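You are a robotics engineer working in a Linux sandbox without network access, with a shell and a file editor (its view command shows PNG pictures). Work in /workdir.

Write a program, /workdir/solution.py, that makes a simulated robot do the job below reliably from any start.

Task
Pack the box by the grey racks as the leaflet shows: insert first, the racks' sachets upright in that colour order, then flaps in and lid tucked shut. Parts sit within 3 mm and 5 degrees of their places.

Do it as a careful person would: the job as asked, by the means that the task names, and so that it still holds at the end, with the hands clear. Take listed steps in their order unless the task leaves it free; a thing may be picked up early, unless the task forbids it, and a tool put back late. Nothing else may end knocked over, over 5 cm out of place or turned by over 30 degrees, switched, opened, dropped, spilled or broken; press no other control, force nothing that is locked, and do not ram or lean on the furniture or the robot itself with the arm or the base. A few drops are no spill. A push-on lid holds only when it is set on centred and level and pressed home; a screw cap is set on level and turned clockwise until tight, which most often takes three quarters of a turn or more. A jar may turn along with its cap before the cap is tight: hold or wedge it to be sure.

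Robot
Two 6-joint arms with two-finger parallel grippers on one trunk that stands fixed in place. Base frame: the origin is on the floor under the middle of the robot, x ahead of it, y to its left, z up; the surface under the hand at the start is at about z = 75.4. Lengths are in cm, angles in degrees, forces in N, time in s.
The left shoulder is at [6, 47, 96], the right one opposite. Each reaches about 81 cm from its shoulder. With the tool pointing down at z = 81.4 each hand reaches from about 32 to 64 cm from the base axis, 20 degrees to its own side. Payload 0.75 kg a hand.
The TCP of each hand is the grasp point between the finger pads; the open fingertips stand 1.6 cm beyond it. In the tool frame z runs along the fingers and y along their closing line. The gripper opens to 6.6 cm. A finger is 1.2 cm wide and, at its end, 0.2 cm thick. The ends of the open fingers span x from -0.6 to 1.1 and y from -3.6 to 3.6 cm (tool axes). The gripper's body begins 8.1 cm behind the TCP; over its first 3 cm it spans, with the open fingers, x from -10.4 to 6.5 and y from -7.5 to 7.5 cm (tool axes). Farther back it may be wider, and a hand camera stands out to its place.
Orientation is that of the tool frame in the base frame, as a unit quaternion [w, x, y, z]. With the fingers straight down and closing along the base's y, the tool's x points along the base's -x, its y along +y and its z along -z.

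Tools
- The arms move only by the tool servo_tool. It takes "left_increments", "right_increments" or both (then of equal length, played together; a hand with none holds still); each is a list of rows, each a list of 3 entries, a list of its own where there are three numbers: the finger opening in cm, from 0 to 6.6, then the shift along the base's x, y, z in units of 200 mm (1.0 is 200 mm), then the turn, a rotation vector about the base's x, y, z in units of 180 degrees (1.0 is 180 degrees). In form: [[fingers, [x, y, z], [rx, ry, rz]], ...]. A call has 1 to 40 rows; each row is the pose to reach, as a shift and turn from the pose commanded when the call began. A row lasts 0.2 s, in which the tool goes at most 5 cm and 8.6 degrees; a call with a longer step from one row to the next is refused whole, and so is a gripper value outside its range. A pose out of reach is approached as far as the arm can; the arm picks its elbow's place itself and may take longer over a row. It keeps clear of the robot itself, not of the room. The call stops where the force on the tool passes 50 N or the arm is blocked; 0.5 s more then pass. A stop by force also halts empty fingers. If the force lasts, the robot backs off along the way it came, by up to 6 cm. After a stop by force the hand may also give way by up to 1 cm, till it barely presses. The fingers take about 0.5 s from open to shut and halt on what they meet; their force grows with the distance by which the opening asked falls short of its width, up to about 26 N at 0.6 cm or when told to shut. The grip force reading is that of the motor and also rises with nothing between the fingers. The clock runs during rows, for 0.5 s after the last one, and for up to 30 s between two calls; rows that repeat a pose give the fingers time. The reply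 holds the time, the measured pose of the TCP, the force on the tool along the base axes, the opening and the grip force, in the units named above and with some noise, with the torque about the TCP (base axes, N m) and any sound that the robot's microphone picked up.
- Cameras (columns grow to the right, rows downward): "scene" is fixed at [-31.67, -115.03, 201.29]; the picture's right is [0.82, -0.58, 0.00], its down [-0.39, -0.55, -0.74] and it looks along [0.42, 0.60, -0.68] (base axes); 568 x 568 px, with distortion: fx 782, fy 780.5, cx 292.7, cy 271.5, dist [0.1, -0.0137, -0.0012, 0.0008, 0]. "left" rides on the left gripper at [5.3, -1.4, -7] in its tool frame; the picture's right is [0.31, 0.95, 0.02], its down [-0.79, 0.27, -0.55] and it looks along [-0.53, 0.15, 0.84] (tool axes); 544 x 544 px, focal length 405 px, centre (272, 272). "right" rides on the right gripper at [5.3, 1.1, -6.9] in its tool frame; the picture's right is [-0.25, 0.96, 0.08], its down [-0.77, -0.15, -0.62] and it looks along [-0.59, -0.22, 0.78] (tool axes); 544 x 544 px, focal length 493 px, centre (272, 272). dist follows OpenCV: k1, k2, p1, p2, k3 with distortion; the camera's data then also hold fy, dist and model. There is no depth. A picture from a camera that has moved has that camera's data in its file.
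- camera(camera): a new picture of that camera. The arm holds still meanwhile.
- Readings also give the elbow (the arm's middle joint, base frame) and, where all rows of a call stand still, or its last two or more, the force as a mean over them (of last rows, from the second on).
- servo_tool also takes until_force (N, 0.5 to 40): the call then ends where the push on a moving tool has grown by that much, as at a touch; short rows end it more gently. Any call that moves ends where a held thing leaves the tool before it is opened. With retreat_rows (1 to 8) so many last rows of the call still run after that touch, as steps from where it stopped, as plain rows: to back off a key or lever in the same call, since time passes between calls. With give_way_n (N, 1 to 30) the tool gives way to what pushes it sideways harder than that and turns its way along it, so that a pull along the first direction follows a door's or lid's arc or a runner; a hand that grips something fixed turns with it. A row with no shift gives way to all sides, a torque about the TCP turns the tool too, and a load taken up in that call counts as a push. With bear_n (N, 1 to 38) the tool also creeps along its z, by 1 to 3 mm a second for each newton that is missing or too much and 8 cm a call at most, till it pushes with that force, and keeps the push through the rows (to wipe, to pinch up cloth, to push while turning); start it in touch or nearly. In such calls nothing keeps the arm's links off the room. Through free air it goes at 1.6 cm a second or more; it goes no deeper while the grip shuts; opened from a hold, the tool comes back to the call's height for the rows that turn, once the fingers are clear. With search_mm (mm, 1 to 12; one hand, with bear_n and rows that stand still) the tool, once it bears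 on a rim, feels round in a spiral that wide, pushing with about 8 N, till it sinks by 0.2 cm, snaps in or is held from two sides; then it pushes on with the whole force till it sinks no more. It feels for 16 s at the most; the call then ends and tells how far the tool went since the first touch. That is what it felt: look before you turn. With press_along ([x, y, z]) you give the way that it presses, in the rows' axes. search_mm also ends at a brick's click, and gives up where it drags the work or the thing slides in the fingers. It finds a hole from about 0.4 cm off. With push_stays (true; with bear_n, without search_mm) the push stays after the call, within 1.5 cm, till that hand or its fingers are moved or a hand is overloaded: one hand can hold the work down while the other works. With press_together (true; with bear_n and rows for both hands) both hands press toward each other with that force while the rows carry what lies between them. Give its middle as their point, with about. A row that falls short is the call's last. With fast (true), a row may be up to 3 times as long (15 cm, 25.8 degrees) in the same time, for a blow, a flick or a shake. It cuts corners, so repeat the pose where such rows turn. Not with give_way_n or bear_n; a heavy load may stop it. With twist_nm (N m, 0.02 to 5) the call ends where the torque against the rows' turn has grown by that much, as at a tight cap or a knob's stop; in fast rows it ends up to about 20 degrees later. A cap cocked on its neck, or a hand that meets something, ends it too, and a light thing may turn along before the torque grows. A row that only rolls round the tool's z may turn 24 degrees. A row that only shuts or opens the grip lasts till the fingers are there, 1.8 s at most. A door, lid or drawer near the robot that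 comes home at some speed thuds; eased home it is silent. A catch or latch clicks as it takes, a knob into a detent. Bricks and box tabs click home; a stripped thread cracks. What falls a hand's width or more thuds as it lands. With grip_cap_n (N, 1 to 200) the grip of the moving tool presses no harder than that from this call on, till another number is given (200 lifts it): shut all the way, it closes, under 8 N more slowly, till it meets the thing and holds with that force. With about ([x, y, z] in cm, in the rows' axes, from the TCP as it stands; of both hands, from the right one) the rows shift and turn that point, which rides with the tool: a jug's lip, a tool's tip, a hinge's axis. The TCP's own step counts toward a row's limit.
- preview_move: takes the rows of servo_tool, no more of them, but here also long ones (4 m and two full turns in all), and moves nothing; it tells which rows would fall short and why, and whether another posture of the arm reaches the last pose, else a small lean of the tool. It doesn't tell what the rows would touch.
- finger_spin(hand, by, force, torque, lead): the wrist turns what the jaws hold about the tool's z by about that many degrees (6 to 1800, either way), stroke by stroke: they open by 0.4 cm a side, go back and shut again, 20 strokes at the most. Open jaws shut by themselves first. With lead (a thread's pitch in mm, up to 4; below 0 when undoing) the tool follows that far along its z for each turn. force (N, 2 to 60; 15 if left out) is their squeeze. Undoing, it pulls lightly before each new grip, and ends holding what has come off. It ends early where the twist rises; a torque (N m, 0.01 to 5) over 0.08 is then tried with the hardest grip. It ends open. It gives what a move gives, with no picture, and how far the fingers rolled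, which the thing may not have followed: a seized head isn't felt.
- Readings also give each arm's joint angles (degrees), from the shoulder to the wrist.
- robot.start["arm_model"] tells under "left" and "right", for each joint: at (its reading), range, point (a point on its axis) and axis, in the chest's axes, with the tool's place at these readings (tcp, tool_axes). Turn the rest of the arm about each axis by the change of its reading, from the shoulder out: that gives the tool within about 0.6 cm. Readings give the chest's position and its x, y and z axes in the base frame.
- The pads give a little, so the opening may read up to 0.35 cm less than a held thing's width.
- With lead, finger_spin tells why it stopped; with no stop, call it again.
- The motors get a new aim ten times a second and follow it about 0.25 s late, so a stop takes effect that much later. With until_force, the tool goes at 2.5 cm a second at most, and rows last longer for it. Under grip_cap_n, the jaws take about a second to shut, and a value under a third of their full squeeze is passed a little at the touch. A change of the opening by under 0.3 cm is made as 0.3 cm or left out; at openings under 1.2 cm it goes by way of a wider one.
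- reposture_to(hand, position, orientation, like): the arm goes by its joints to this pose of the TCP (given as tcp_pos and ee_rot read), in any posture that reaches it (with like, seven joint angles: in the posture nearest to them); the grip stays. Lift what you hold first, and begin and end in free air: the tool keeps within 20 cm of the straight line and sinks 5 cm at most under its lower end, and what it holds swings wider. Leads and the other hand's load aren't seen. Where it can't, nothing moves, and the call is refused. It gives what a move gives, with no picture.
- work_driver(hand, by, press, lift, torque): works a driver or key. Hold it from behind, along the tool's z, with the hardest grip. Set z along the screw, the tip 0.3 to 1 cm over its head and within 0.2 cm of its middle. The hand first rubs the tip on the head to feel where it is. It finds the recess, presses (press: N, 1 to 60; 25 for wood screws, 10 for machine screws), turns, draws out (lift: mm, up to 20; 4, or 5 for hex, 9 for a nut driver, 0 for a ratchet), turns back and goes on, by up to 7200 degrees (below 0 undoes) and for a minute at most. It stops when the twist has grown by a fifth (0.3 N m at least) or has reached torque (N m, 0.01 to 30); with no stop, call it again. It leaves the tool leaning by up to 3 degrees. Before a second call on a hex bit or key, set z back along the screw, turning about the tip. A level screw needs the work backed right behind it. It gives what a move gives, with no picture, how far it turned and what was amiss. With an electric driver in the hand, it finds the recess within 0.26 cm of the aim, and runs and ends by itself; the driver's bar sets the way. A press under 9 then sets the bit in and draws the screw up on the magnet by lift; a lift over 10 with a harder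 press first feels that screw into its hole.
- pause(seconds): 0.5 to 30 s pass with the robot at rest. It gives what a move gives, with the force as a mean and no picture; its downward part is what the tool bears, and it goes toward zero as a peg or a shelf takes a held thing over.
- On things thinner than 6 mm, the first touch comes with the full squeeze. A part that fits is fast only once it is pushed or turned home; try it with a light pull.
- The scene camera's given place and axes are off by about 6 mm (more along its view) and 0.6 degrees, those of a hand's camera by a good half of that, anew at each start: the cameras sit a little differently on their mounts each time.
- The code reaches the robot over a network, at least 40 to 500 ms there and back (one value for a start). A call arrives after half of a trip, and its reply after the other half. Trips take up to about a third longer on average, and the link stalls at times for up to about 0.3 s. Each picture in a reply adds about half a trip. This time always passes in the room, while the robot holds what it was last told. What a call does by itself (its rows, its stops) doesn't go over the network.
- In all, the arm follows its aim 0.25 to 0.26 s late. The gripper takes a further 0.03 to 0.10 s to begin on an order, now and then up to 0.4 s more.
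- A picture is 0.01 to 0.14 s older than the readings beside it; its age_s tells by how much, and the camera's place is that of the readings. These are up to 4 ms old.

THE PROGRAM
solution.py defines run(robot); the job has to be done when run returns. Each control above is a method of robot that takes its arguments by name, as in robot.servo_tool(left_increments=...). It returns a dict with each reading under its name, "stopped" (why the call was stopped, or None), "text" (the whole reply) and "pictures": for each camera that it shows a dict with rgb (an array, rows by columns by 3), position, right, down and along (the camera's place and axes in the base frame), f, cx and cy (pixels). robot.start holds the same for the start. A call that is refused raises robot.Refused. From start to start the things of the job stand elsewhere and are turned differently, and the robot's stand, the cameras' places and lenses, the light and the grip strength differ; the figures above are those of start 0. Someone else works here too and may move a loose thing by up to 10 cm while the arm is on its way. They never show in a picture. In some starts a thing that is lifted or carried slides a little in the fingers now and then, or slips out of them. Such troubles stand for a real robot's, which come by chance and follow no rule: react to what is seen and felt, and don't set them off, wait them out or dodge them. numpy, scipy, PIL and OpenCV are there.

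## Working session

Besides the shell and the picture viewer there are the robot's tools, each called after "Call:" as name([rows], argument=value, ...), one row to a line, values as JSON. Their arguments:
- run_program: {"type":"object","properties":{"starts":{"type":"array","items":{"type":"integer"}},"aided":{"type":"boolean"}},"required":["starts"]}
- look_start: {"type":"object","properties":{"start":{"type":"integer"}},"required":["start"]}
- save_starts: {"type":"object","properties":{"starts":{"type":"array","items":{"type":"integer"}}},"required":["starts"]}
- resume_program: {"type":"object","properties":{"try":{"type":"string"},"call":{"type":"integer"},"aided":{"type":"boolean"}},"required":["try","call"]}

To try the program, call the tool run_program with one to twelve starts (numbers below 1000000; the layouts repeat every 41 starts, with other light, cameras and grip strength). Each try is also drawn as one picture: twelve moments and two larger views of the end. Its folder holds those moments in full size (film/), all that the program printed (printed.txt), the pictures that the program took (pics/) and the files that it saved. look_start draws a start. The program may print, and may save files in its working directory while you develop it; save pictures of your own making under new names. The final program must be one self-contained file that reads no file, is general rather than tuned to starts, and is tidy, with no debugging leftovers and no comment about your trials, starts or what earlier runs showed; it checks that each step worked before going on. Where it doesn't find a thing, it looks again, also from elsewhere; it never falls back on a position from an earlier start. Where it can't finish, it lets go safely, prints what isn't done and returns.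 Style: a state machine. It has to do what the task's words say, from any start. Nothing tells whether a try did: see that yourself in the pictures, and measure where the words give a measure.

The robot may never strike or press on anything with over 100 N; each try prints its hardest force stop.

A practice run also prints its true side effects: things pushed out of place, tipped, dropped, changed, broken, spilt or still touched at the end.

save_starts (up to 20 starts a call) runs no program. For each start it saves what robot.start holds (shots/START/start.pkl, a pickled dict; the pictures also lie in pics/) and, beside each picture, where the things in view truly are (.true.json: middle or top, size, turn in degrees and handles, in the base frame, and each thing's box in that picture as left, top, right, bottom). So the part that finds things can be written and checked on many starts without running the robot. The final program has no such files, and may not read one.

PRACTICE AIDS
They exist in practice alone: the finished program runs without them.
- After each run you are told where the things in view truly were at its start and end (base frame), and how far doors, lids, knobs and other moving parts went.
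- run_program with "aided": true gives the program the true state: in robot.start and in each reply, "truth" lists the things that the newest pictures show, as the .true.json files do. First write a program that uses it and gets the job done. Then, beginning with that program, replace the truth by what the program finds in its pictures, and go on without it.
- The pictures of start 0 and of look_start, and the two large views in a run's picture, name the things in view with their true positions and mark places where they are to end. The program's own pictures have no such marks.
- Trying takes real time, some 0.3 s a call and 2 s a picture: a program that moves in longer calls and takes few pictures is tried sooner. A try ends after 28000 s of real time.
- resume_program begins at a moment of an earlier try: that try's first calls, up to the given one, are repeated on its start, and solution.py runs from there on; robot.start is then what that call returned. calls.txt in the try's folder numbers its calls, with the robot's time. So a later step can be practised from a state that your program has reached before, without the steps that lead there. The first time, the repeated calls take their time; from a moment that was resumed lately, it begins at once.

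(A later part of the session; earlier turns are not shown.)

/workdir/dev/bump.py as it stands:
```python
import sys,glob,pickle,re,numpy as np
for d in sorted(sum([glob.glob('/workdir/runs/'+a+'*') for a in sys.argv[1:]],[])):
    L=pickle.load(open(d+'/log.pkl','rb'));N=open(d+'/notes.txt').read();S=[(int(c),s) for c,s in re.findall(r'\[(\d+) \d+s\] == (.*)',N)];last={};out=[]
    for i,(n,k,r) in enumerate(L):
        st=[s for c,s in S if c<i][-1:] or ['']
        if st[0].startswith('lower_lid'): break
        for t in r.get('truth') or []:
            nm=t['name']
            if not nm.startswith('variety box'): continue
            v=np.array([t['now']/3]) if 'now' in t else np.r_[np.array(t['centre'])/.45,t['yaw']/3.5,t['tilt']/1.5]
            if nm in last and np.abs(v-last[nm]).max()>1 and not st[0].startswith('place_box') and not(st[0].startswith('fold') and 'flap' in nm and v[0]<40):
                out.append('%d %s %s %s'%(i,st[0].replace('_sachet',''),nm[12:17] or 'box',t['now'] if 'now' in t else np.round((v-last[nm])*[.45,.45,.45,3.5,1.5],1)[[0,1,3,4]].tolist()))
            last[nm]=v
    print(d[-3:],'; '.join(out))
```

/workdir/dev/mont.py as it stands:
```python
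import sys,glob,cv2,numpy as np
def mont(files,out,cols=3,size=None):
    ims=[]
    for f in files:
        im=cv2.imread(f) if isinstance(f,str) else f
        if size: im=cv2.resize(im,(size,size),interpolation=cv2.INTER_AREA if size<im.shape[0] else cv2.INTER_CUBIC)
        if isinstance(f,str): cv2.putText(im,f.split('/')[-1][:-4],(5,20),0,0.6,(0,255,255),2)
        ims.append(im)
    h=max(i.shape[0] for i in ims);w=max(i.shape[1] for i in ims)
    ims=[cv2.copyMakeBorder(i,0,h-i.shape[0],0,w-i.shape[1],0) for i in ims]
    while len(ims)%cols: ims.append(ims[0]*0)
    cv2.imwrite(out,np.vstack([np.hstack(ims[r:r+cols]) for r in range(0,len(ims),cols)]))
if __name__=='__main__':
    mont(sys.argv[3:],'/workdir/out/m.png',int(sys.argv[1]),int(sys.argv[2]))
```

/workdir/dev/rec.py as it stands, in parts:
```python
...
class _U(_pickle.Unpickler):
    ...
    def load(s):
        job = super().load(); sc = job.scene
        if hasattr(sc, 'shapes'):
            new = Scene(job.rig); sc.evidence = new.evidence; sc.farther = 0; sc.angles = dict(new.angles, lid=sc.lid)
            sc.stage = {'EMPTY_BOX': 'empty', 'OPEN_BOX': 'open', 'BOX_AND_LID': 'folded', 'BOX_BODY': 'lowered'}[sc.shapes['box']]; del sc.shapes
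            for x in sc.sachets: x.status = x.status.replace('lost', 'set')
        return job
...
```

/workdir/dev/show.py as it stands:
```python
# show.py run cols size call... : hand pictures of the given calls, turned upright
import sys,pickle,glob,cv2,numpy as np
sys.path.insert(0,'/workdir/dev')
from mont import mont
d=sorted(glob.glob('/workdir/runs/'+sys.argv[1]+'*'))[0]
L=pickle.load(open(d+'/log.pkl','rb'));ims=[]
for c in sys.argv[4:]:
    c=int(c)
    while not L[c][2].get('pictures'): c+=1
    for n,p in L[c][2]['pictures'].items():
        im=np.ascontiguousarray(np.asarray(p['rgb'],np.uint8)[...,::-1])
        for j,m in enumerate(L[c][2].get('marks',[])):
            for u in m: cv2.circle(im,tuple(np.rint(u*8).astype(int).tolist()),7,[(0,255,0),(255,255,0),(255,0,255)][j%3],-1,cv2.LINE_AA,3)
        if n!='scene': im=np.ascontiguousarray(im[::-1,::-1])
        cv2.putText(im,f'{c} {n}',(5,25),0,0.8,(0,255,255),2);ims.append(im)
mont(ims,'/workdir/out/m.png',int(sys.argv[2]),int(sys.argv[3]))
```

Call:
run_program(starts=[241,242,243,244,258,259,261,250,233,235,237,239], aided=true)

```text
start 241: the program ran to its end; ended at 1006 s after 589 calls; force stops 0; side effects: none; picture: runs/064_start241/film.png
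truly, at the start (base frame, cm): variety box middle [51.7, -0.7, 77.8], turned -80.0 degrees; slotted insert middle [56.7, 21.8, 75.8], turned -84.0 degrees; orange sachet middle [49.6, -15.9, 78.2]; orange sachet middle [48.0, -18.9, 78.2]; lemon sachet middle [45.1, 15.0, 78.2]; lemon sachet middle [45.4, 11.8, 78.2]; apple sachet middle [43.1, 25.9, 78.2]; apple sachet middle [44.7, 18.1, 78.2]; berry sachet middle [47.3, -28.4, 78.2]; berry sachet middle [47.5, -25.2, 78.2]; grape sachet middle [44.4, 21.3, 78.2]; grape sachet middle [48.1, -22.1, 78.2]; variety box left dust flap middle [50.6, 7.0, 82.3], turned to 118.0 degrees (shut 0.0, open 150.0); sachet rack middle [44.7, 18.1, 75.9], turned -84.0 degrees; variety box tuck flap middle [61.0, 1.0, 91.7], turned to 62.0 degrees (shut 10.0, open 80.0); variety box lid middle [59.1, 0.7, 86.1], turned to 115.0 degrees (shut 0.0, open 115.0)
truly, at the end (base frame, cm): variety box middle [53.1, 4.4, 77.7], turned -57.0 degrees; orange sachet middle [49.9, 9.5, 77.8]; berry sachet middle [54.8, 2.0, 77.8]; grape sachet middle [55.5, 0.9, 77.8]; grape sachet middle [56.1, -0.3, 77.8]; variety box right dust flap middle [56.5, -0.4, 81.2], turned to 4.8 degrees (shut 0.0, open 150.0); variety box tuck flap middle [48.3, 1.3, 83.1], turned to 65.1 degrees (shut 10.0, open 80.0); sachet rack middle [47.8, -22.1, 75.9], turned -94.0 degrees; variety box lid middle [53.2, 4.5, 82.4], turned to 12.5 degrees (shut 0.0, open 115.0); leaflet middle [65.4, -32.5, 90.4], turned -90.0 degrees; variety box left dust flap middle [50.1, 9.5, 81.2], turned to 4.8 degrees (shut 0.0, open 150.0); marker pen middle [73.9, 8.0, 75.2], turned -1.0 degrees; rear open box tuck flap middle [86.7, -21.9, 91.6], turned to 62.0 degrees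 (shut 10.0, open 80.0); packing slip middle [80.3, 1.9, 74.4], turned 97.0 degrees; sachet rack middle [44.7, 18.1, 75.9], turned -84.0 degrees; rear open box lid middle [88.3, -20.8, 85.9], turned to 115.0 degrees (shut 0.0, open 115.0)
truly, parts that move: variety box left dust flap turns from 0 (shut) to 150 (open) degrees: 118 at the start, -0 to 121.3 on the way, 4.8 at the end; variety box tuck flap turns from 10 (shut) to 80 (open) degrees: 62 at the start, 51.4 to 75.4 on the way, 65.1 at the end; variety box lid turns from 0 (shut) to 115 (open) degrees: 115 at the start, 0.4 to 115.8 on the way, 12.5 at the end; variety box right dust flap turns from 0 (shut) to 150 (open) degrees: 117.4 at the start, -0 to 119.1 on the way, 4.8 at the end; rear open box tuck flap turns from 10 (shut) to 80 (open) degrees: 62 at the start, 62 to 62 on the way, 62 at the end; rear open box lid turns from 0 (shut) to 115 (open) degrees: 115 at the start, 115 to 115 on the way, 115 at the end
check_lid: the box has moved
tuck_lid: the right hand finds no way
tuck_lid: the right hand finds no way
tuck_lid: the right hand finds no way
Not done: the lid isn't tucked shut.

start 242: the program ran to its end; ended at 854 s after 486 calls; force stops 0; side effects: none; picture: runs/064_start242/film.png
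truly, at the start (base frame, cm): variety box middle [49.8, 2.3, 78.1], turned -117.0 degrees; slotted insert middle [50.6, 20.3, 76.2], turned -109.0 degrees; orange sachet middle [36.7, 15.4, 78.6]; orange sachet middle [37.3, 18.4, 78.6]; lemon sachet middle [37.8, 21.4, 78.6]; lemon sachet middle [35.2, -27.9, 78.6]; apple sachet middle [35.6, 9.3, 78.6]; apple sachet middle [34.6, -31.0, 78.6]; berry sachet middle [35.5, -21.7, 78.6]; berry sachet middle [36.9, -18.8, 78.6]; grape sachet middle [36.2, 12.3, 78.6]; grape sachet middle [35.8, -24.9, 78.6]; variety box right dust flap middle [46.6, -4.5, 82.5], turned to 118.0 degrees (shut 0.0, open 150.0); sachet rack middle [36.7, 15.4, 76.2], turned -100.0 degrees; variety box left dust flap middle [53.4, 8.9, 82.5], turned to 118.0 degrees (shut 0.0, open 150.0); sachet rack middle [35.8, -24.9, 76.2], turned -100.0 degrees
truly, at the end (base frame, cm): variety box middle [37.0, -2.0, 78.1], turned -91.0 degrees; slotted insert middle [36.9, -2.1, 76.3], turned -91.0 degrees; orange sachet middle [37.0, 2.5, 78.1]; orange sachet middle [37.1, 3.8, 78.1]; lemon sachet middle [37.0, 1.0, 78.1]; lemon sachet middle [37.2, 0.0, 78.1]; apple sachet middle [37.1, -1.4, 78.1]; apple sachet middle [37.1, -2.9, 78.1]; berry sachet middle [36.8, -5.1, 78.1]; berry sachet middle [36.9, -4.1, 78.1]; grape sachet middle [36.9, -6.3, 78.1]; grape sachet middle [36.8, -7.7, 78.1]; sachet rack middle [35.8, -24.9, 76.2], turned -100.0 degrees; sachet rack middle [36.7, 15.4, 76.2], turned -100.0 degrees; variety box left dust flap middle [37.4, 3.7, 81.4], turned to 0.9 degrees (shut 0.0, open 150.0); leaflet middle [54.1, -33.9, 89.3], turned -87.0 degrees
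truly, parts that move: variety box right dust flap turns from 0 (shut) to 150 (open) degrees: 118 at the start, -0 to 118 on the way, 0.9 at the end; variety box left dust flap turns from 0 (shut) to 150 (open) degrees: 118 at the start, -0 to 118 on the way, 0.9 at the end; variety box tuck flap turns from 10 (shut) to 80 (open) degrees: 62 at the start, -7.5 to 73.3 on the way, 10 at the end; variety box lid turns from 0 (shut) to 115 (open) degrees: 115 at the start, -0 to 115.6 on the way, -0 at the end
take_sachet: the right hand was stopped: stopped in row 4 (right hand): the held thing left the tool; the commanded pose is now the measured one
The box is packed and shut.

start 243: the program ran to its end; ended at 804 s after 485 calls; force stops 0; side effects: none; picture: runs/064_start243/film.png
truly, at the start (base frame, cm): variety box middle [44.7, 4.9, 78.3], turned -17.0 degrees; slotted insert middle [53.0, 24.6, 76.3], turned -103.0 degrees; orange sachet middle [35.4, 21.8, 78.8]; orange sachet middle [36.6, 24.7, 78.8]; lemon sachet middle [34.2, 18.8, 78.8]; lemon sachet middle [37.1, -10.5, 78.8]; apple sachet middle [37.7, 27.7, 78.8]; apple sachet middle [32.3, -18.7, 78.8]; berry sachet middle [34.0, -15.7, 78.8]; berry sachet middle [36.6, -13.6, 78.8]; grape sachet middle [38.8, -7.5, 78.8]; grape sachet middle [39.6, 30.4, 78.8]; variety box tuck flap middle [47.5, 14.1, 92.3], turned to 62.0 degrees (shut 10.0, open 80.0); variety box left dust flap middle [37.4, 7.5, 82.8], turned to 118.0 degrees (shut 0.0, open 150.0); variety box lid middle [47.0, 12.2, 86.7], turned to 115.0 degrees (shut 0.0, open 115.0); sachet rack middle [36.0, -13.2, 76.4], turned -122.0 degrees
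truly, at the end (base frame, cm): variety box middle [40.2, 5.5, 78.3], turned -71.0 degrees; slotted insert middle [40.2, 5.4, 76.5], turned -71.0 degrees; orange sachet middle [38.9, 9.7, 78.3]; orange sachet middle [38.4, 11.1, 78.3]; lemon sachet middle [39.3, 8.7, 78.3]; lemon sachet middle [39.6, 7.4, 78.3]; apple sachet middle [40.0, 6.1, 78.3]; apple sachet middle [40.6, 4.7, 78.3]; berry sachet middle [41.3, 2.4, 78.3]; berry sachet middle [40.9, 3.6, 78.3]; grape sachet middle [38.8, -7.5, 78.8]; grape sachet middle [41.7, 1.0, 78.3]; sachet rack middle [36.0, -13.2, 76.4], turned -122.0 degrees; sachet rack middle [36.6, 24.7, 76.4], turned -112.0 degrees; variety box left dust flap middle [37.9, 13.1, 82.7], turned to 126.9 degrees (shut 0.0, open 150.0); leaflet middle [52.8, -26.6, 90.5], turned -93.0 degrees
truly, parts that move: variety box tuck flap turns from 10 (shut) to 80 (open) degrees: 62 at the start, 62 to 62 on the way, 62 at the end; variety box left dust flap turns from 0 (shut) to 150 (open) degrees: 118 at the start, 118 to 126.9 on the way, 126.9 at the end; variety box lid turns from 0 (shut) to 115 (open) degrees: 115 at the start, 115 to 115.4 on the way, 115.4 at the end; variety box right dust flap turns from 0 (shut) to 150 (open) degrees: 118 at the start, 118 to 118 on the way, 118 at the end; rear open box tuck flap turns from 10 (shut) to 80 (open) degrees: 62 at the start, 62 to 62 on the way, 62 at the end
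take_sachet: the purple sachet isn't where it was
take_sachet: the purple sachet isn't where it was
take_sachet: the purple sachet isn't where it was
take_sachet: the purple sachet isn't where it was
take_sachet: the purple sachet isn't where it was
take_sachet: the purple sachet isn't where it was
Not done: 1 of 10 sachets aren't packed; the lid isn't tucked shut.

start 244: the program ran to its end; ended at 977 s after 505 calls; force stops 0; side effects: none; picture: runs/064_start244/film.png
truly, at the start (base frame, cm): variety box middle [43.9, 11.0, 77.4], turned -92.0 degrees; slotted insert middle [50.3, 31.1, 75.4], turned -80.0 degrees; orange sachet middle [37.5, 26.4, 77.9]; orange sachet middle [35.5, -10.9, 77.9]; lemon sachet middle [36.6, 29.6, 77.9]; lemon sachet middle [35.9, -7.7, 77.9]; apple sachet middle [36.1, 32.7, 77.9]; apple sachet middle [36.7, -1.4, 77.9]; berry sachet middle [38.5, 23.4, 77.9]; berry sachet middle [34.2, 35.6, 77.9]; grape sachet middle [35.2, -14.0, 77.9]; grape sachet middle [36.3, -4.5, 77.9]; variety box right dust flap middle [43.9, 3.3, 82.0], turned to 118.0 degrees (shut 0.0, open 150.0); sachet rack middle [35.9, -7.7, 75.5], turned -97.0 degrees; variety box tuck flap middle [53.4, 10.8, 91.5], turned to 62.0 degrees (shut 10.0, open 80.0); variety box lid middle [51.5, 10.8, 85.8], turned to 115.0 degrees (shut 0.0, open 115.0)
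truly, at the end (base frame, cm): variety box middle [39.8, 10.3, 77.4], turned -69.0 degrees; slotted insert middle [40.0, 10.3, 75.6], turned -69.0 degrees; orange sachet middle [37.8, 16.0, 77.5]; orange sachet middle [38.2, 14.4, 77.5]; lemon sachet middle [38.8, 13.5, 77.5]; lemon sachet middle [39.2, 12.2, 77.5]; apple sachet middle [39.7, 10.9, 77.5]; apple sachet middle [40.0, 9.7, 77.5]; berry sachet middle [41.1, 7.2, 77.5]; berry sachet middle [40.4, 8.5, 77.5]; grape sachet middle [42.0, 4.9, 77.5]; grape sachet middle [41.6, 6.2, 77.5]; sachet rack middle [36.6, 29.6, 75.5], turned -81.0 degrees; sachet rack middle [35.9, -7.7, 75.5], turned -97.0 degrees; leaflet middle [53.5, -20.8, 89.6], turned -89.0 degrees; variety box left dust flap middle [37.9, 15.9, 80.9], turned to 0.9 degrees (shut 0.0, open 150.0)
truly, parts that move: variety box right dust flap turns from 0 (shut) to 150 (open) degrees: 118 at the start, -0 to 118 on the way, 0.9 at the end; variety box tuck flap turns from 10 (shut) to 80 (open) degrees: 62 at the start, -3.4 to 68.1 on the way, 10 at the end; variety box lid turns from 0 (shut) to 115 (open) degrees: 115 at the start, -0 to 115.6 on the way, -0 at the end; variety box left dust flap turns from 0 (shut) to 150 (open) degrees: 118 at the start, -0 to 118 on the way, 0.9 at the end
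The box is packed and shut.

start 258: the program ran to its end; ended at 674 s after 378 calls; force stops 0; side effects: none; picture: runs/064_start258/film.png
truly, at the start (base frame, cm): variety box middle [50.3, 9.6, 78.5], turned -97.0 degrees; slotted insert middle [55.7, 30.1, 76.6], turned -70.0 degrees; orange sachet middle [40.5, 30.6, 78.9]; orange sachet middle [44.3, -12.6, 78.9]; lemon sachet middle [43.6, -3.3, 78.9]; lemon sachet middle [39.9, 27.7, 78.9]; apple sachet middle [41.6, 36.5, 78.9]; apple sachet middle [45.8, -0.7, 78.9]; berry sachet middle [45.2, -6.7, 78.9]; berry sachet middle [44.4, -9.6, 78.9]; grape sachet middle [42.2, 39.4, 78.9]; grape sachet middle [41.0, 33.6, 78.9]; variety box left dust flap middle [51.4, 16.8, 82.7], turned to 118.0 degrees (shut 0.0, open 150.0); variety box right dust flap middle [49.7, 2.3, 82.7], turned to 118.0 degrees (shut 0.0, open 150.0); variety box tuck flap middle [59.2, 8.5, 91.6], turned to 62.0 degrees (shut 10.0, open 80.0); sachet rack middle [45.2, -6.7, 76.7], turned -99.0 degrees
truly, at the end (base frame, cm): variety box middle [45.2, 11.2, 78.4], turned -56.0 degrees; slotted insert middle [45.2, 11.1, 76.8], turned -56.0 degrees; orange sachet middle [41.9, 15.6, 78.5]; orange sachet middle [43.0, 14.8, 78.5]; lemon sachet middle [44.2, 12.7, 78.5]; lemon sachet middle [43.4, 13.8, 78.5]; apple sachet middle [44.9, 11.8, 78.5]; apple sachet middle [45.6, 10.4, 78.5]; berry sachet middle [45.2, -6.7, 78.9]; berry sachet middle [44.5, -9.4, 78.9]; grape sachet middle [42.2, 39.4, 78.9]; grape sachet middle [41.0, 33.6, 78.9]; sachet rack middle [41.0, 33.6, 76.7], turned -101.0 degrees; sachet rack middle [45.2, -6.7, 76.7], turned -99.0 degrees; variety box left dust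 flap middle [41.2, 17.4, 82.6], turned to 125.7 degrees (shut 0.0, open 150.0); variety box right dust flap middle [49.5, 5.3, 82.7], turned to 118.0 degrees (shut 0.0, open 150.0)
truly, parts that move: variety box left dust flap turns from 0 (shut) to 150 (open) degrees: 118 at the start, 118 to 125.7 on the way, 125.7 at the end; variety box right dust flap turns from 0 (shut) to 150 (open) degrees: 118 at the start, 118 to 118 on the way, 118 at the end; variety box tuck flap turns from 10 (shut) to 80 (open) degrees: 62 at the start, 62 to 62 on the way, 62 at the end; variety box lid turns from 0 (shut) to 115 (open) degrees: 115 at the start, 115 to 115.2 on the way, 115.2 at the end
place_box: a place is out of the left hand's reach
place_box: a place is out of the left hand's reach
place_box: a place is out of the left hand's reach
place_box: a place is out of the left hand's reach
place_box: a place is out of the left hand's reach
place_box: a place is out of the left hand's reach
Not done: 4 of 10 sachets aren't packed; the lid isn't tucked shut.

start 259: the program ran to its end; ended at 948 s after 566 calls; force stops 0; side effects: none; picture: runs/064_start259/film.png
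truly, at the start (base frame, cm): variety box middle [53.5, 7.2, 78.2], turned -118.0 degrees; slotted insert middle [57.5, 27.1, 76.3], turned 82.0 degrees; orange sachet middle [43.8, 28.0, 78.6]; orange sachet middle [41.8, -8.0, 78.6]; lemon sachet middle [44.6, 34.0, 78.6]; lemon sachet middle [42.3, -14.0, 78.6]; apple sachet middle [44.2, 31.0, 78.6]; apple sachet middle [42.1, -11.0, 78.6]; berry sachet middle [42.6, -17.0, 78.6]; berry sachet middle [43.4, 25.1, 78.6]; grape sachet middle [40.5, -3.5, 78.6]; grape sachet middle [43.1, 22.1, 78.6]; variety box right dust flap middle [50.3, 0.7, 82.5], turned to 118.0 degrees (shut 0.0, open 150.0); sachet rack middle [42.1, -11.0, 76.4], turned -85.0 degrees; variety box tuck flap middle [61.5, 3.0, 91.4], turned to 62.0 degrees (shut 10.0, open 80.0); variety box lid middle [59.8, 3.8, 86.1], turned to 115.0 degrees (shut 0.0, open 115.0)
truly, at the end (base frame, cm): variety box middle [48.9, 5.9, 78.2], turned -80.0 degrees; slotted insert middle [48.9, 5.9, 76.5], turned 99.0 degrees; orange sachet middle [48.0, 11.6, 78.2]; orange sachet middle [48.0, 10.3, 78.2]; lemon sachet middle [48.6, 9.2, 78.2]; lemon sachet middle [48.5, 7.7, 78.2]; apple sachet middle [48.8, 6.7, 78.2]; apple sachet middle [49.1, 5.3, 78.2]; berry sachet middle [49.5, 2.9, 78.2]; berry sachet middle [49.4, 4.3, 78.2]; grape sachet middle [37.8, -0.7, 75.2]; grape sachet middle [49.9, 1.7, 78.2]; sachet rack middle [42.1, -11.0, 76.4], turned -85.0 degrees; sachet rack middle [43.8, 28.0, 76.4], turned -97.0 degrees; variety box right dust flap middle [50.4, -1.3, 82.5], turned to 118.0 degrees (shut 0.0, open 150.0); variety box left dust flap middle [47.9, 13.1, 82.5], turned to 118.0 degrees (shut 0.0, open 150.0)
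truly, parts that move: variety box right dust flap turns from 0 (shut) to 150 (open) degrees: 118 at the start, 118 to 118 on the way, 118 at the end; variety box tuck flap turns from 10 (shut) to 80 (open) degrees: 62 at the start, 62 to 62 on the way, 62 at the end; variety box lid turns from 0 (shut) to 115 (open) degrees: 115 at the start, 115 to 115.9 on the way, 115.9 at the end; variety box left dust flap turns from 0 (shut) to 150 (open) degrees: 118 at the start, 117.8 to 119.3 on the way, 118 at the end
take_sachet: the right hand was stopped: stopped in row 4 (right hand): the held thing left the tool; the commanded pose is now the measured one
take_sachet: the fingers missed the purple sachet
take_sachet: the fingers missed the purple sachet
take_sachet: the fingers missed the purple sachet
take_sachet: the fingers missed the purple sachet
take_sachet: the fingers missed the purple sachet
Not done: 1 of 10 sachets aren't packed; the lid isn't tucked shut.

start 261: the program ran to its end; ended at 1033 s after 612 calls; force stops 0; side effects: none; picture: runs/064_start261/film.png
truly, at the start (base frame, cm): variety box middle [49.1, -6.8, 78.9], turned -112.0 degrees; slotted insert middle [54.3, 10.8, 77.0], turned -83.0 degrees; orange sachet middle [42.7, -30.5, 79.3]; orange sachet middle [39.1, 11.9, 79.3]; lemon sachet middle [42.8, 3.4, 79.3]; lemon sachet middle [42.3, -33.5, 79.3]; apple sachet middle [40.4, 9.1, 79.3]; apple sachet middle [41.4, -39.6, 79.3]; berry sachet middle [41.7, 6.3, 79.3]; berry sachet middle [37.8, 14.6, 79.3]; grape sachet middle [44.1, -26.0, 79.3]; grape sachet middle [42.4, -36.6, 79.3]; variety box right dust flap middle [46.5, -13.8, 83.3], turned to 118.0 degrees (shut 0.0, open 150.0); variety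 box tuck flap middle [57.6, -10.2, 92.4], turned to 62.0 degrees (shut 10.0, open 80.0); variety box lid middle [55.9, -9.5, 86.9], turned to 115.0 degrees (shut 0.0, open 115.0); variety box left dust flap middle [52.1, 0.1, 83.3], turned to 118.0 degrees (shut 0.0, open 150.0)
truly, at the end (base frame, cm): variety box middle [43.9, -10.1, 78.9], turned -58.0 degrees; slotted insert middle [44.0, -10.2, 77.1], turned -58.0 degrees; orange sachet middle [41.8, -6.2, 78.9]; orange sachet middle [41.1, -5.5, 78.9]; lemon sachet middle [42.4, -7.5, 78.9]; lemon sachet middle [43.0, -8.5, 78.9]; apple sachet middle [43.6, -9.7, 78.9]; apple sachet middle [44.5, -10.8, 78.9]; berry sachet middle [45.6, -12.7, 78.9]; berry sachet middle [45.0, -11.7, 78.9]; grape sachet middle [46.2, -13.8, 78.9]; grape sachet middle [46.9, -14.9, 78.9]; sachet rack middle [40.4, 9.1, 77.0], turned -65.0 degrees; sachet rack middle [42.3, -33.5, 77.0], turned -98.0 degrees; variety box left dust flap middle [41.1, -5.1, 82.2], turned to 0.9 degrees (shut 0.0, open 150.0); leaflet middle [60.7, -40.8, 91.5], turned -86.0 degrees
truly, parts that move: variety box right dust flap turns from 0 (shut) to 150 (open) degrees: 118 at the start, -0 to 118.9 on the way, 0.9 at the end; variety box tuck flap turns from 10 (shut) to 80 (open) degrees: 62 at the start, -7.3 to 75.1 on the way, 10 at the end; variety box lid turns from 0 (shut) to 115 (open) degrees: 115 at the start, -0 to 115.6 on the way, -0 at the end; variety box left dust flap turns from 0 (shut) to 150 (open) degrees: 118 at the start, -0 to 124.2 on the way, 0.9 at the end
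The box is packed and shut.

start 250: the program ran to its end; ended at 1059 s after 511 calls; force stops 0; side effects: none; picture: runs/064_start250/film.png
truly, at the start (base frame, cm): variety box middle [51.4, 3.2, 77.8], turned -66.0 degrees; slotted insert middle [61.7, 22.5, 75.9], turned -82.0 degrees; orange sachet middle [45.3, 19.4, 78.3]; orange sachet middle [46.3, -14.4, 78.3]; lemon sachet middle [49.4, 27.4, 78.3]; lemon sachet middle [48.7, -19.9, 78.3]; apple sachet middle [44.0, 16.7, 78.3]; apple sachet middle [49.9, -22.6, 78.3]; berry sachet middle [46.7, 22.0, 78.3]; berry sachet middle [45.1, -11.6, 78.3]; grape sachet middle [47.8, 24.9, 78.3]; grape sachet middle [47.5, -17.1, 78.3]; variety box left dust flap middle [48.6, 10.0, 82.1], turned to 118.0 degrees (shut 0.0, open 150.0); sachet rack middle [47.5, -17.1, 76.0], turned -67.0 degrees; sachet rack middle [46.7, 22.0, 76.0], turned -117.0 degrees; variety box tuck flap middle [59.6, 6.9, 91.0], turned to 62.0 degrees (shut 10.0, open 80.0)
truly, at the end (base frame, cm): variety box middle [46.1, 1.9, 77.8], turned -84.0 degrees; slotted insert middle [46.1, 1.8, 76.1], turned -84.0 degrees; orange sachet middle [45.7, 7.4, 77.8]; orange sachet middle [45.7, 6.0, 77.8]; lemon sachet middle [45.9, 4.8, 77.8]; lemon sachet middle [45.9, 3.5, 77.8]; apple sachet middle [46.0, 2.5, 77.8]; apple sachet middle [46.2, 1.1, 77.8]; berry sachet middle [46.3, -0.1, 77.8]; berry sachet middle [46.5, -1.1, 77.8]; grape sachet middle [46.6, -2.3, 77.8]; grape sachet middle [46.8, -3.6, 77.8]; sachet rack middle [46.7, 22.0, 76.0], turned -117.0 degrees; sachet rack middle [47.5, -17.1, 76.0], turned -67.0 degrees; variety box right dust flap middle [46.9, -3.6, 81.0], turned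 to 0.9 degrees (shut 0.0, open 150.0); variety box left dust flap middle [45.8, 7.5, 81.0], turned to 0.9 degrees (shut 0.0, open 150.0)
truly, parts that move: variety box left dust flap turns from 0 (shut) to 150 (open) degrees: 118 at the start, -0 to 120 on the way, 0.9 at the end; variety box tuck flap turns from 10 (shut) to 80 (open) degrees: 62 at the start, -0.7 to 70.9 on the way, 10.1 at the end; variety box lid turns from 0 (shut) to 115 (open) degrees: 115 at the start, -0 to 115.3 on the way, -0 at the end; variety box right dust flap turns from 0 (shut) to 150 (open) degrees: 118 at the start, -0 to 118.1 on the way, 0.9 at the end
take_sachet: the left hand was stopped: a row fell short
take_sachet: the left hand was stopped: a row fell short
take_sachet: the left hand was stopped: a row fell short
take_sachet: a place is out of the left hand's reach
The box is packed and shut.

start 233: the program ran to its end; ended at 964 s after 461 calls; force stops 0; side effects: none; picture: runs/064_start233/film.png
truly, at the start (base frame, cm): variety box middle [41.8, 5.6, 78.2], turned -46.0 degrees; slotted insert middle [48.6, 22.8, 76.3], turned -88.0 degrees; orange sachet middle [37.5, 20.1, 78.7]; orange sachet middle [31.7, -11.8, 78.7]; lemon sachet middle [36.5, 29.0, 78.7]; lemon sachet middle [31.6, -20.8, 78.7]; apple sachet middle [37.2, 23.1, 78.7]; apple sachet middle [37.7, 26.1, 78.7]; berry sachet middle [36.2, 32.0, 78.7]; berry sachet middle [31.6, -14.8, 78.7]; grape sachet middle [31.6, -23.8, 78.7]; grape sachet middle [31.6, -17.8, 78.7]; leaflet middle [45.1, -26.0, 89.4], turned -95.0 degrees; sachet rack middle [31.3, -17.9, 76.4], turned -90.0 degrees; variety box tuck flap middle [48.3, 11.9, 91.4], turned to 62.0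 degrees (shut 10.0, open 80.0); variety box right dust flap middle [47.1, 0.5, 82.5], turned to 118.0 degrees (shut 0.0, open 150.0)
truly, at the end (base frame, cm): variety box middle [34.5, 4.3, 78.2], turned -76.0 degrees; slotted insert middle [34.4, 4.1, 76.5], turned -76.0 degrees; orange sachet middle [33.0, 9.5, 78.2]; orange sachet middle [33.5, 8.5, 78.2]; lemon sachet middle [33.8, 7.1, 78.2]; lemon sachet middle [34.2, 5.8, 78.2]; apple sachet middle [34.7, 3.5, 78.2]; apple sachet middle [34.4, 4.9, 78.2]; berry sachet middle [35.0, 2.4, 78.2]; berry sachet middle [35.2, 1.1, 78.2]; grape sachet middle [35.7, -1.1, 78.2]; grape sachet middle [35.6, 0.1, 78.2]; leaflet middle [45.1, -26.0, 89.4], turned -95.0 degrees; sachet rack middle [31.3, -17.9, 76.4], turned -90.0 degrees; sachet rack middle [36.9, 26.0, 76.4], turned -83.0 degrees; variety box left dust flap middle [33.4, 9.7, 81.4], turned to 0.9 degrees (shut 0.0, open 150.0)
truly, parts that move: variety box tuck flap turns from 10 (shut) to 80 (open) degrees: 62 at the start, 1.7 to 64.1 on the way, 10 at the end; variety box right dust flap turns from 0 (shut) to 150 (open) degrees: 118 at the start, -0 to 118 on the way, 0.9 at the end; variety box left dust flap turns from 0 (shut) to 150 (open) degrees: 118 at the start, -0 to 118 on the way, 0.9 at the end; variety box lid turns from 0 (shut) to 115 (open) degrees: 115 at the start, -0 to 115.3 on the way, -0 at the end
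The box is packed and shut.

start 235: the program ran to its end; ended at 859 s after 473 calls; force stops 0; side effects: none; picture: runs/064_start235/film.png
truly, at the start (base frame, cm): variety box middle [48.3, -3.4, 78.2], turned -77.0 degrees; slotted insert middle [50.6, 16.9, 76.2], turned 106.0 degrees; orange sachet middle [38.4, 12.9, 78.7]; orange sachet middle [35.0, 18.2, 78.7]; lemon sachet middle [42.5, -19.8, 78.7]; lemon sachet middle [42.4, -22.9, 78.7]; apple sachet middle [37.2, 15.8, 78.7]; apple sachet middle [40.5, 10.3, 78.7]; berry sachet middle [36.3, 22.3, 78.7]; berry sachet middle [43.0, -29.2, 78.7]; grape sachet middle [42.3, -16.6, 78.7]; grape sachet middle [42.8, -26.1, 78.7]; variety box right dust flap middle [50.3, -10.8, 82.7], turned to 118.0 degrees (shut 0.0, open 150.0); sachet rack middle [42.6, -22.9, 76.3], turned -87.0 degrees; variety box tuck flap middle [57.5, -1.3, 92.0], turned to 62.0 degrees (shut 10.0, open 80.0); variety box left dust flap middle [46.9, 4.1, 82.7], turned to 118.0 degrees (shut 0.0, open 150.0)
truly, at the end (base frame, cm): variety box middle [39.6, -2.8, 78.2], turned -86.0 degrees; slotted insert middle [39.5, -2.9, 76.4], turned 94.0 degrees; orange sachet middle [39.5, 1.5, 78.2]; orange sachet middle [39.4, 2.8, 78.2]; lemon sachet middle [39.4, 0.3, 78.2]; lemon sachet middle [39.5, -1.0, 78.2]; apple sachet middle [39.5, -2.4, 78.2]; apple sachet middle [39.7, -3.5, 78.2]; berry sachet middle [39.9, -4.9, 78.2]; berry sachet middle [39.9, -6.2, 78.2]; grape sachet middle [39.9, -7.2, 78.2]; grape sachet middle [40.1, -8.6, 78.2]; sachet rack middle [37.2, 15.8, 76.3], turned -67.0 degrees; variety box left dust flap middle [39.5, 3.0, 81.5], turned to 0.9 degrees (shut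 0.0, open 150.0); sachet rack middle [42.6, -22.9, 76.3], turned -87.0 degrees; variety box right dust flap middle [40.4, -8.6, 81.5], turned to 0.9 degrees (shut 0.0, open 150.0)
truly, parts that move: variety box right dust flap turns from 0 (shut) to 150 (open) degrees: 118 at the start, -0 to 118 on the way, 0.9 at the end; variety box tuck flap turns from 10 (shut) to 80 (open) degrees: 62 at the start, -4.5 to 66.7 on the way, 10 at the end; variety box left dust flap turns from 0 (shut) to 150 (open) degrees: 118 at the start, -0 to 124 on the way, 0.9 at the end; variety box lid turns from 0 (shut) to 115 (open) degrees: 115 at the start, -0 to 115.4 on the way, -0 at the end
The box is packed and shut.

start 237: the program ran to its end; ended at 932 s after 486 calls; force stops 0; side effects: none; picture: runs/064_start237/film.png
truly, at the start (base frame, cm): variety box middle [44.8, -1.9, 77.6], turned -106.0 degrees; slotted insert middle [54.0, 25.2, 75.7], turned -75.0 degrees; orange sachet middle [39.9, 18.7, 78.1]; orange sachet middle [48.0, -19.8, 78.1]; lemon sachet middle [49.1, -25.9, 78.1]; lemon sachet middle [39.1, 28.0, 78.1]; apple sachet middle [39.6, 21.8, 78.1]; apple sachet middle [47.5, -16.8, 78.1]; berry sachet middle [38.2, 31.0, 78.1]; berry sachet middle [46.9, -13.7, 78.1]; grape sachet middle [39.4, 24.9, 78.1]; grape sachet middle [48.5, -22.9, 78.1]; variety box left dust flap middle [47.1, 5.3, 82.0], turned to 118.0 degrees (shut 0.0, open 150.0); variety box tuck flap middle [53.8, -4.4, 91.3], turned to 62.0 degrees (shut 10.0, open 80.0); variety box lid middle [52.0, -3.9, 85.8], turned to 115.0 degrees (shut 0.0, open 115.0); variety box right dust flap middle [43.1, -9.3, 82.0], turned to 118.0 degrees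 (shut 0.0, open 150.0)
truly, at the end (base frame, cm): variety box middle [40.5, 0.4, 77.6], turned -88.0 degrees; slotted insert middle [40.5, 0.6, 75.9], turned -88.0 degrees; orange sachet middle [40.4, 6.1, 77.6]; orange sachet middle [40.5, 4.9, 77.6]; lemon sachet middle [40.6, 2.3, 77.6]; lemon sachet middle [40.4, 3.8, 77.7]; apple sachet middle [40.6, 1.1, 77.7]; apple sachet middle [40.7, 0.0, 77.7]; berry sachet middle [40.6, -1.3, 77.7]; berry sachet middle [40.8, -2.6, 77.7]; grape sachet middle [40.8, -3.8, 77.6]; grape sachet middle [40.7, -5.0, 77.6]; sachet rack middle [39.4, 24.9, 75.8], turned -85.0 degrees; variety box right dust flap middle [41.0, -5.3, 80.9], turned to 0.9 degrees (shut 0.0, open 150.0); sachet rack middle [48.0, -19.8, 75.8], turned -80.0 degrees; variety box left dust flap middle [40.6, 6.2, 80.9], turned to 0.9 degrees (shut 0.0, open 150.0)
truly, parts that move: variety box left dust flap turns from 0 (shut) to 150 (open) degrees: 118 at the start, -0 to 118 on the way, 0.9 at the end; variety box tuck flap turns from 10 (shut) to 80 (open) degrees: 62 at the start, -4.1 to 80 on the way, 10 at the end; variety box lid turns from 0 (shut) to 115 (open) degrees: 115 at the start, -0 to 115.5 on the way, -0 at the end; variety box right dust flap turns from 0 (shut) to 150 (open) degrees: 118 at the start, -0 to 118 on the way, 0.9 at the end
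take_sachet: the right hand was stopped: stopped in row 4 (right hand): the held thing left the tool; the commanded pose is now the measured one
The box is packed and shut.

start 239: the program ran to its end; ended at 1023 s after 499 calls; force stops 0; side effects: none; picture: runs/064_start239/film.png
truly, at the start (base frame, cm): variety box middle [43.5, -2.7, 78.8], turned -86.0 degrees; slotted insert middle [47.8, 19.9, 76.9], turned -78.0 degrees; orange sachet middle [31.9, -20.9, 79.3]; orange sachet middle [31.6, -14.9, 79.3]; lemon sachet middle [31.4, 8.0, 79.3]; lemon sachet middle [31.2, 11.0, 79.3]; apple sachet middle [31.0, 14.0, 79.3]; apple sachet middle [32.0, -23.9, 79.3]; berry sachet middle [30.9, 17.0, 79.3]; berry sachet middle [32.3, -17.9, 79.3]; grape sachet middle [31.5, 5.0, 79.3]; grape sachet middle [32.4, -11.9, 79.3]; variety box left dust flap middle [43.2, 4.6, 83.1], turned to 118.0 degrees (shut 0.0, open 150.0); variety box tuck flap middle [52.4, -2.1, 92.1], turned to 62.0 degrees (shut 10.0, open 80.0); variety box lid middle [50.6, -2.2, 86.7], turned to 115.0 degrees (shut 0.0, open 115.0); leaflet middle [50.2, -34.5, 91.0], turned -87.0 degrees
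truly, at the end (base frame, cm): variety box middle [42.4, -1.1, 78.8], turned -81.0 degrees; slotted insert middle [42.5, -1.2, 77.1], turned -82.0 degrees; orange sachet middle [41.8, 3.0, 78.9]; orange sachet middle [41.7, 4.3, 78.9]; lemon sachet middle [42.2, 0.7, 78.9]; lemon sachet middle [42.0, 2.0, 78.9]; apple sachet middle [42.4, -0.7, 78.9]; apple sachet middle [42.7, -1.8, 78.9]; berry sachet middle [42.9, -2.9, 78.9]; berry sachet middle [42.9, -4.1, 78.9]; grape sachet middle [43.2, -5.4, 78.9]; grape sachet middle [43.3, -6.7, 78.9]; sachet rack middle [31.2, 11.0, 77.0], turned -87.0 degrees; sachet rack middle [31.8, -17.9, 77.0], turned -87.0 degrees; leaflet middle [50.2, -34.5, 91.0], turned -87.0 degrees; variety box left dust flap middle [41.8, 4.4, 82.0], turned to 0.9 degrees (shut 0.0, open 150.0)
truly, parts that move: variety box left dust flap turns from 0 (shut) to 150 (open) degrees: 118 at the start, 0 to 129 on the way, 0.9 at the end; variety box tuck flap turns from 10 (shut) to 80 (open) degrees: 62 at the start, -0.7 to 63.5 on the way, 10 at the end; variety box lid turns from 0 (shut) to 115 (open) degrees: 115 at the start, -0 to 115.5 on the way, -0 at the end; variety box right dust flap turns from 0 (shut) to 150 (open) degrees: 118 at the start, -0 to 118 on the way, 0.9 at the end
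The box is packed and shut.
```

```bash
cd /workdir && for d in runs/064_*; do cp out/sol_064.py $d/solution.py; done; python3 dev/judge.py 064; python3 dev/bump.py 064 | cut -c1-420; grep -n "plan \|TROUBLE\|TIGHT\|  lid \|== tuck\|== lower" runs/064_start241/notes.txt | cut -c1-130
```

```text
233 OK  max x -0.20 y -0.32 r 0.33 ang [ 1  1  0 10] place_box:12
235 OK  max x 0.20 y -0.24 r 0.29 ang [ 1  1  0 10] place_box:12 RELIFT:1
237 BAD max x 0.20 y 0.34 r 0.34 ang [ 1  1  0 10] place_box:13 take_sachet:11 recover:1 seek_sachet:1 STOPPED:1
239 OK  max x 0.21 y -0.22 r 0.25 ang [ 1  1  0 10] place_box:12 set_sachet:11 retake_sachet:1
241 BAD max x 0.23 y 0.32 r 0.36 ang [ 5  5 12 65] place_box:12 set_sachet:11 retake_sachet:1 check_lid:8 tuck_lid:7 recover:4
242 OK  max x 0.17 y -0.26 r 0.29 ang [ 1  1  0 10] place_box:13 take_sachet:11 recover:1 seek_sachet:1 STOPPED:1
243 BAD max x -5.56 y -5.97 r 8.17 ang [127 118 115  62] place_box:17 take_sachet:15 retake_sachet:1 recover:6
244 OK  max x 0.21 y -0.20 r 0.26 ang [ 1  1  0 10] place_box:12 set_sachet:11 retake_sachet:1 RELIFT:1 STOPPED:1
250 OK  max x 0.18 y -0.24 r 0.24 ang [ 1  1  0 10] place_box:16 take_sachet:13 recover:4 BENT:2
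258 BAD max x 13.28 y 19.51 r 23.61 ang [126 118 115  62] place_box:14 retake_sachet:1 recover:6 RELIFT:1 TIGHT:2
259 BAD max x -12.08 y 0.97 r 12.48 ang [118 118 116  62] place_box:17 take_sachet:15 recover:6 seek_sachet:1 TIGHT:1 STOPPED:1
261 OK  max x 0.29 y -0.28 r 0.31 ang [ 1  1  0 10] place_box:12 set_sachet:13 retake_sachet:3 check_lid:4 tuck_lid:2
mean [ 0.06 -0.01  0.03] std [0.1  0.15 0.05]
233 
235 111 release 0 left left  123.9; 406 fold_flaps box [0.2, 0.6, -1.0, 0.0]
237 
239 106 set 0 right left  128.9; 431 fold_flaps left  120.0; 432 fold_flaps box [0.5, 0.8, -1.0, 0.0]
241 110 release 0 right box [-0.2, 0.5, -2.0, 0.0]; 448 fold_flaps box [0.0, 0.6, -1.0, 0.0]
242 
243 112 release 0 left left  126.9
244 
250 
258 144 release 1 right left  125.7
259 
261 
36:[41 61s]   plan right [45.  0.] -0.00
376:[395 616s]   plan right [50. -1.] 20.00
426:[455 731s] == lower_lid
446:[475 783s]   lid 23 0.72 out 0.78
449:[475 783s] == tuck_lid
471:[498 831s]   lid 12 0.74 out 0.78
474:[498 831s] == tuck_lid
496:[523 881s]   lid 12 0.64 out 0.68
499:[523 881s] == tuck_lid
520:[543 923s] TROUBLE the box has moved
526:[554 943s]   lid 12 0.74 out 0.70
529:[554 943s] == tuck_lid
530:[554 943s] TROUBLE the right hand finds no way
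536:[565 963s]   lid 12 0.75 out 0.80
539:[565 963s] == tuck_lid
540:[565 963s] TROUBLE the right hand finds no way
546:[576 983s]   lid 12 0.75 out 0.79
549:[576 983s] == tuck_lid
550:[576 983s] TROUBLE the right hand finds no way
556:[587 1004s]   lid 12 0.71 out 0.69
559:[587 1004s] == tuck_lid
```

```bash
cd /workdir && awk '/== take_sachet 9/{n++} n>=1&&n<=2' runs/064_start243/notes.txt | cut -c1-130; echo; grep -n "plan \|TROUBLE\|TIGHT" runs/064_start258/notes.txt | cut -c1-130 | head -8;  echo; awk '/== take_sachet 9/{n++} n>=1&&n<=2' runs/064_start259/notes.txt | cut -c1-130
```

```text
[396 656s] == take_sachet 9 right
[399 664s]   sight 0.23 [ 0.   -0.08  0.    0.    0.    1.  ]
[401 667s]   rack right 0.75 [ 36.16 -13.17  75.1 ]
[403 670s]   rack right 0.78 [ 34.31 -11.97  75.1 ]
[405 672s]   rack right 0.75 [ 34.31 -11.97  75.1 ]
[407 674s]   rack right 0.79 [ 1.8 -0.6  0.   0.  -0.  -0. ]
[407 674s]   sachet right 0 0.51 -85.74
[407 674s]   sachet right 1 0.23 -91.44
[407 674s]   sachet right 2 0.00 -150.59
[407 674s]   sachet right 3 0.00 -144.20
[407 674s]   sachet right 4 0.00 -141.58
[407 674s] TROUBLE the purple sachet isn't where it was
[407 674s] == recover 9 right
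[412 683s]   measure box left 0.89 351 [ 0.05  0.   -0.01  0.05  0.03 -0.11] -> [40.01  5.9  19.31] z 75.10 k 1.029
[413 687s] == place_box 9 right
[413 687s] == take_sachet 9 right
[415 689s]   sight 0.22 [ 0.08  0.08 -0.    0.   -0.   -1.  ]
[417 692s]   rack right 0.73 [ 36.22 -13.43  75.1 ]
[419 695s]   rack right 0.78 [ 35.6  -12.83  75.1 ]
[421 698s]   rack right 0.79 [ 0.6 -0.6  0.  -0.   0.   5. ]
[421 698s]   sachet right 0 0.53 -85.34
[421 698s]   sachet right 1 0.18 -91.53
[421 698s]   sachet right 2 0.00 -148.13
[421 698s]   sachet right 3 0.00 -140.93
[421 698s]   sachet right 4 0.00 -148.99
[421 698s] TROUBLE the purple sachet isn't where it was
[421 698s] == recover 9 right
[426 706s]   measure box left 0.88 363 [ 0.01  0.05 -0.01  0.12  0.05  0.02] -> [40.02  5.93 19.33] z 75.10 k 1.029
[427 710s] == place_box 9 right

33:[41 66s]   plan left [46. 11.] 35.00
41:[58 106s]   TIGHT travel left 16.69
49:[68 126s]   TIGHT travel left 7.07
285:[304 518s]   plan left [43. 10.] 10.00
288:[310 535s] TROUBLE a place is out of the left hand's reach
292:[316 547s]   plan left [43. 10.] 10.00
295:[322 560s] TROUBLE a place is out of the left hand's reach
299:[328 572s]   plan left [43. 10.] 10.00

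[409 686s] == take_sachet 9 right
[412 692s]   sight 0.67 [-0.14  0.3  -0.   -0.    0.    2.  ]
[414 695s]   sight 0.46 [ 0.  0. -0.  0.  0. -2.]
[417 700s]   settle r 0 [-0.23  0.11 -0.04]
[418 703s]   pitch 30 width 0.22
[419 705s] STOPPED stopped in row 4 (right hand): the held thing left the tool; the commanded pose is now the measured one
[419 705s] TEXT stopped in row 4 (right hand): the held thing left the tool; the commanded pose is now the measured one
[419 705s] TROUBLE the right hand was stopped: stopped in row 4 (right hand): the held thing left the tool; the commanded pose is 
[419 705s] == recover 9 right
[425 716s]   measure box left 0.85 355 [ 0.06 -0.06 -0.   -0.2   0.11 -0.03] -> [43.94  9.43 14.97] z 75.42 k 0.973
[426 719s] == place_box 9 right
[426 719s] == seek_sachet 9 right
[428 721s]   rack right 0.57 [28.33 -7.35 75.42]
[430 724s]   rack right 0.63 [34.17 -6.22 75.42]
[432 725s]   rack right 0.65 [35.34 -9.06 75.42]
[434 727s]   rack right 0.73 [38.84 -9.06 75.42]
[435 729s]   TIGHT travel right 6.06
[437 731s]   rack right 0.68 [35.34 -5.36 75.42]
[439 734s]   rack right 0.67 [38.26 -8.77 75.42]
[441 735s]   rack right 0.74 [38.84 -9.33 75.42]
[443 738s]   rack right 0.67 [ 0.   1.2 -0.   0.  -0.  -5. ]
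[443 738s]   sachet right 0 0.55 -82.50
[443 738s]   sachet right 1 0.23 -77.08
[443 738s]   sachet right 2 0.18 -84.13
[443 738s]   sachet right 3 0.00 -132.77
[443 738s]   sachet right 4 0.00 -133.50
[443 738s] == take_sachet 9 right
[445 740s]   sight 0.58 [-0.38  0.82  0.   -0.   -0.    1.  ]
[447 743s]   sight 0.48 [ 0.02  1.14 -0.    0.   -0.   -1.  ]
[449 744s]   sight 0.47 [ 0.01  0.16  0.   -0.    0.   -1.  ]
[452 750s]   settle r 0 [-0.   -0.07 -0.  ]
[453 752s]   pitch 30 width 0.00
[455 754s]   settle r 0 [ 0.19 -0.12  0.02]
[456 756s]   pitch 30 width 0.00
[457 757s] TROUBLE the fingers missed the purple sachet
[457 757s] == recover 9 right
[462 767s]   measure box left 0.86 388 [-0.02 -0.05  0.   -0.16  0.19  0.  ] -> [43.96  9.43 14.98] z 75.42 k 0.973
[463 771s] == place_box 9 right
[463 771s]   plan left [48.  7.] 10.00
[466 776s]   measure box left 0.84 381 [-0.02 -0.03 -0.   -0.18  0.15  0.08] -> [43.96  9.44 15.03] z 75.42 k 0.973
[468 779s]   measure box left 0.85 116 [ 0.11  0.06  0.01 -0.14 -0.05  0.02] -> [43.99  9.48 15.02] z 75.41 k 0.973
[470 784s]   settle l 0 [ 0.01  0.16 -0.12]
[477 796s]   measure box left 0.84 394 [ 0.17 -0.1   0.02 -0.05  0.09  0.4 ] -> [48.18  6.95 10.4 ] z 75.41 k 0.973
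```

```bash
cd /workdir && python3 dev/show.py 064_start243 3 480 399 407 415; cp out/m.png out/m1.png; python3 dev/show.py 064_start259 3 480 412 443 449; python3 -c "
import cv2,numpy as np
cv2.imwrite('out/m.png',np.vstack([cv2.imread('out/m1.png'),cv2.imread('out/m.png')]))"; python3 - <<'E'
import pickle,numpy as np
L=pickle.load(open('/workdir/runs/064_start259/log.pkl','rb'))
last=None
for c,(n,k,r) in enumerate(L):
    t=[t for t in r.get('truth',[]) if t['name']=='grape sachet' and t['centre'][1]<1 and t['centre'][0]<45]
    if t and t[0]['corners']!=last: last=t[0]['corners'];print(c,t[0]['centre'],last,r.get('right_tcp_pos'))
E
```

```text
0 [40.5, -3.5, 78.6] [[36.1, -3.8, 81.5], [36.1, -4.3, 75.8], [45.0, -3.1, 75.8], [45.0, -2.7, 81.5]] [35.22, -3.49, 97.42]
417 [40.5, -3.4, 78.6] [[36.1, -3.7, 81.5], [36.1, -4.3, 75.8], [45.0, -3.1, 75.7], [45.0, -2.6, 81.5]] [39.42, -2.07, 81.93]
418 [40.5, -3.5, 78.6] [[36.1, -3.5, 79.2], [36.0, -3.7, 80.3], [45.0, -3.5, 75.8], [45.0, -3.0, 81.5]] [39.41, -2.09, 81.88]
419 [38.0, -1.5, 77.2] [[33.5, 0.4, 79.3], [33.5, -3.5, 75.1], [42.5, -3.5, 75.1], [42.4, 0.5, 79.2]] [39.57, -1.86, 84.91]
471 [38.0, -1.4, 77.1] [[33.5, 0.6, 79.1], [33.5, -3.5, 75.1], [42.5, -3.5, 75.1], [42.5, 0.7, 79.0]] [26.49, -16.3, 103.52]
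472 [37.8, -0.7, 75.2] [[33.1, 1.8, 75.3], [33.6, -4.0, 75.3], [42.5, -3.2, 75.2], [42.0, 2.5, 75.2]] [26.49, -16.3, 103.52]
```

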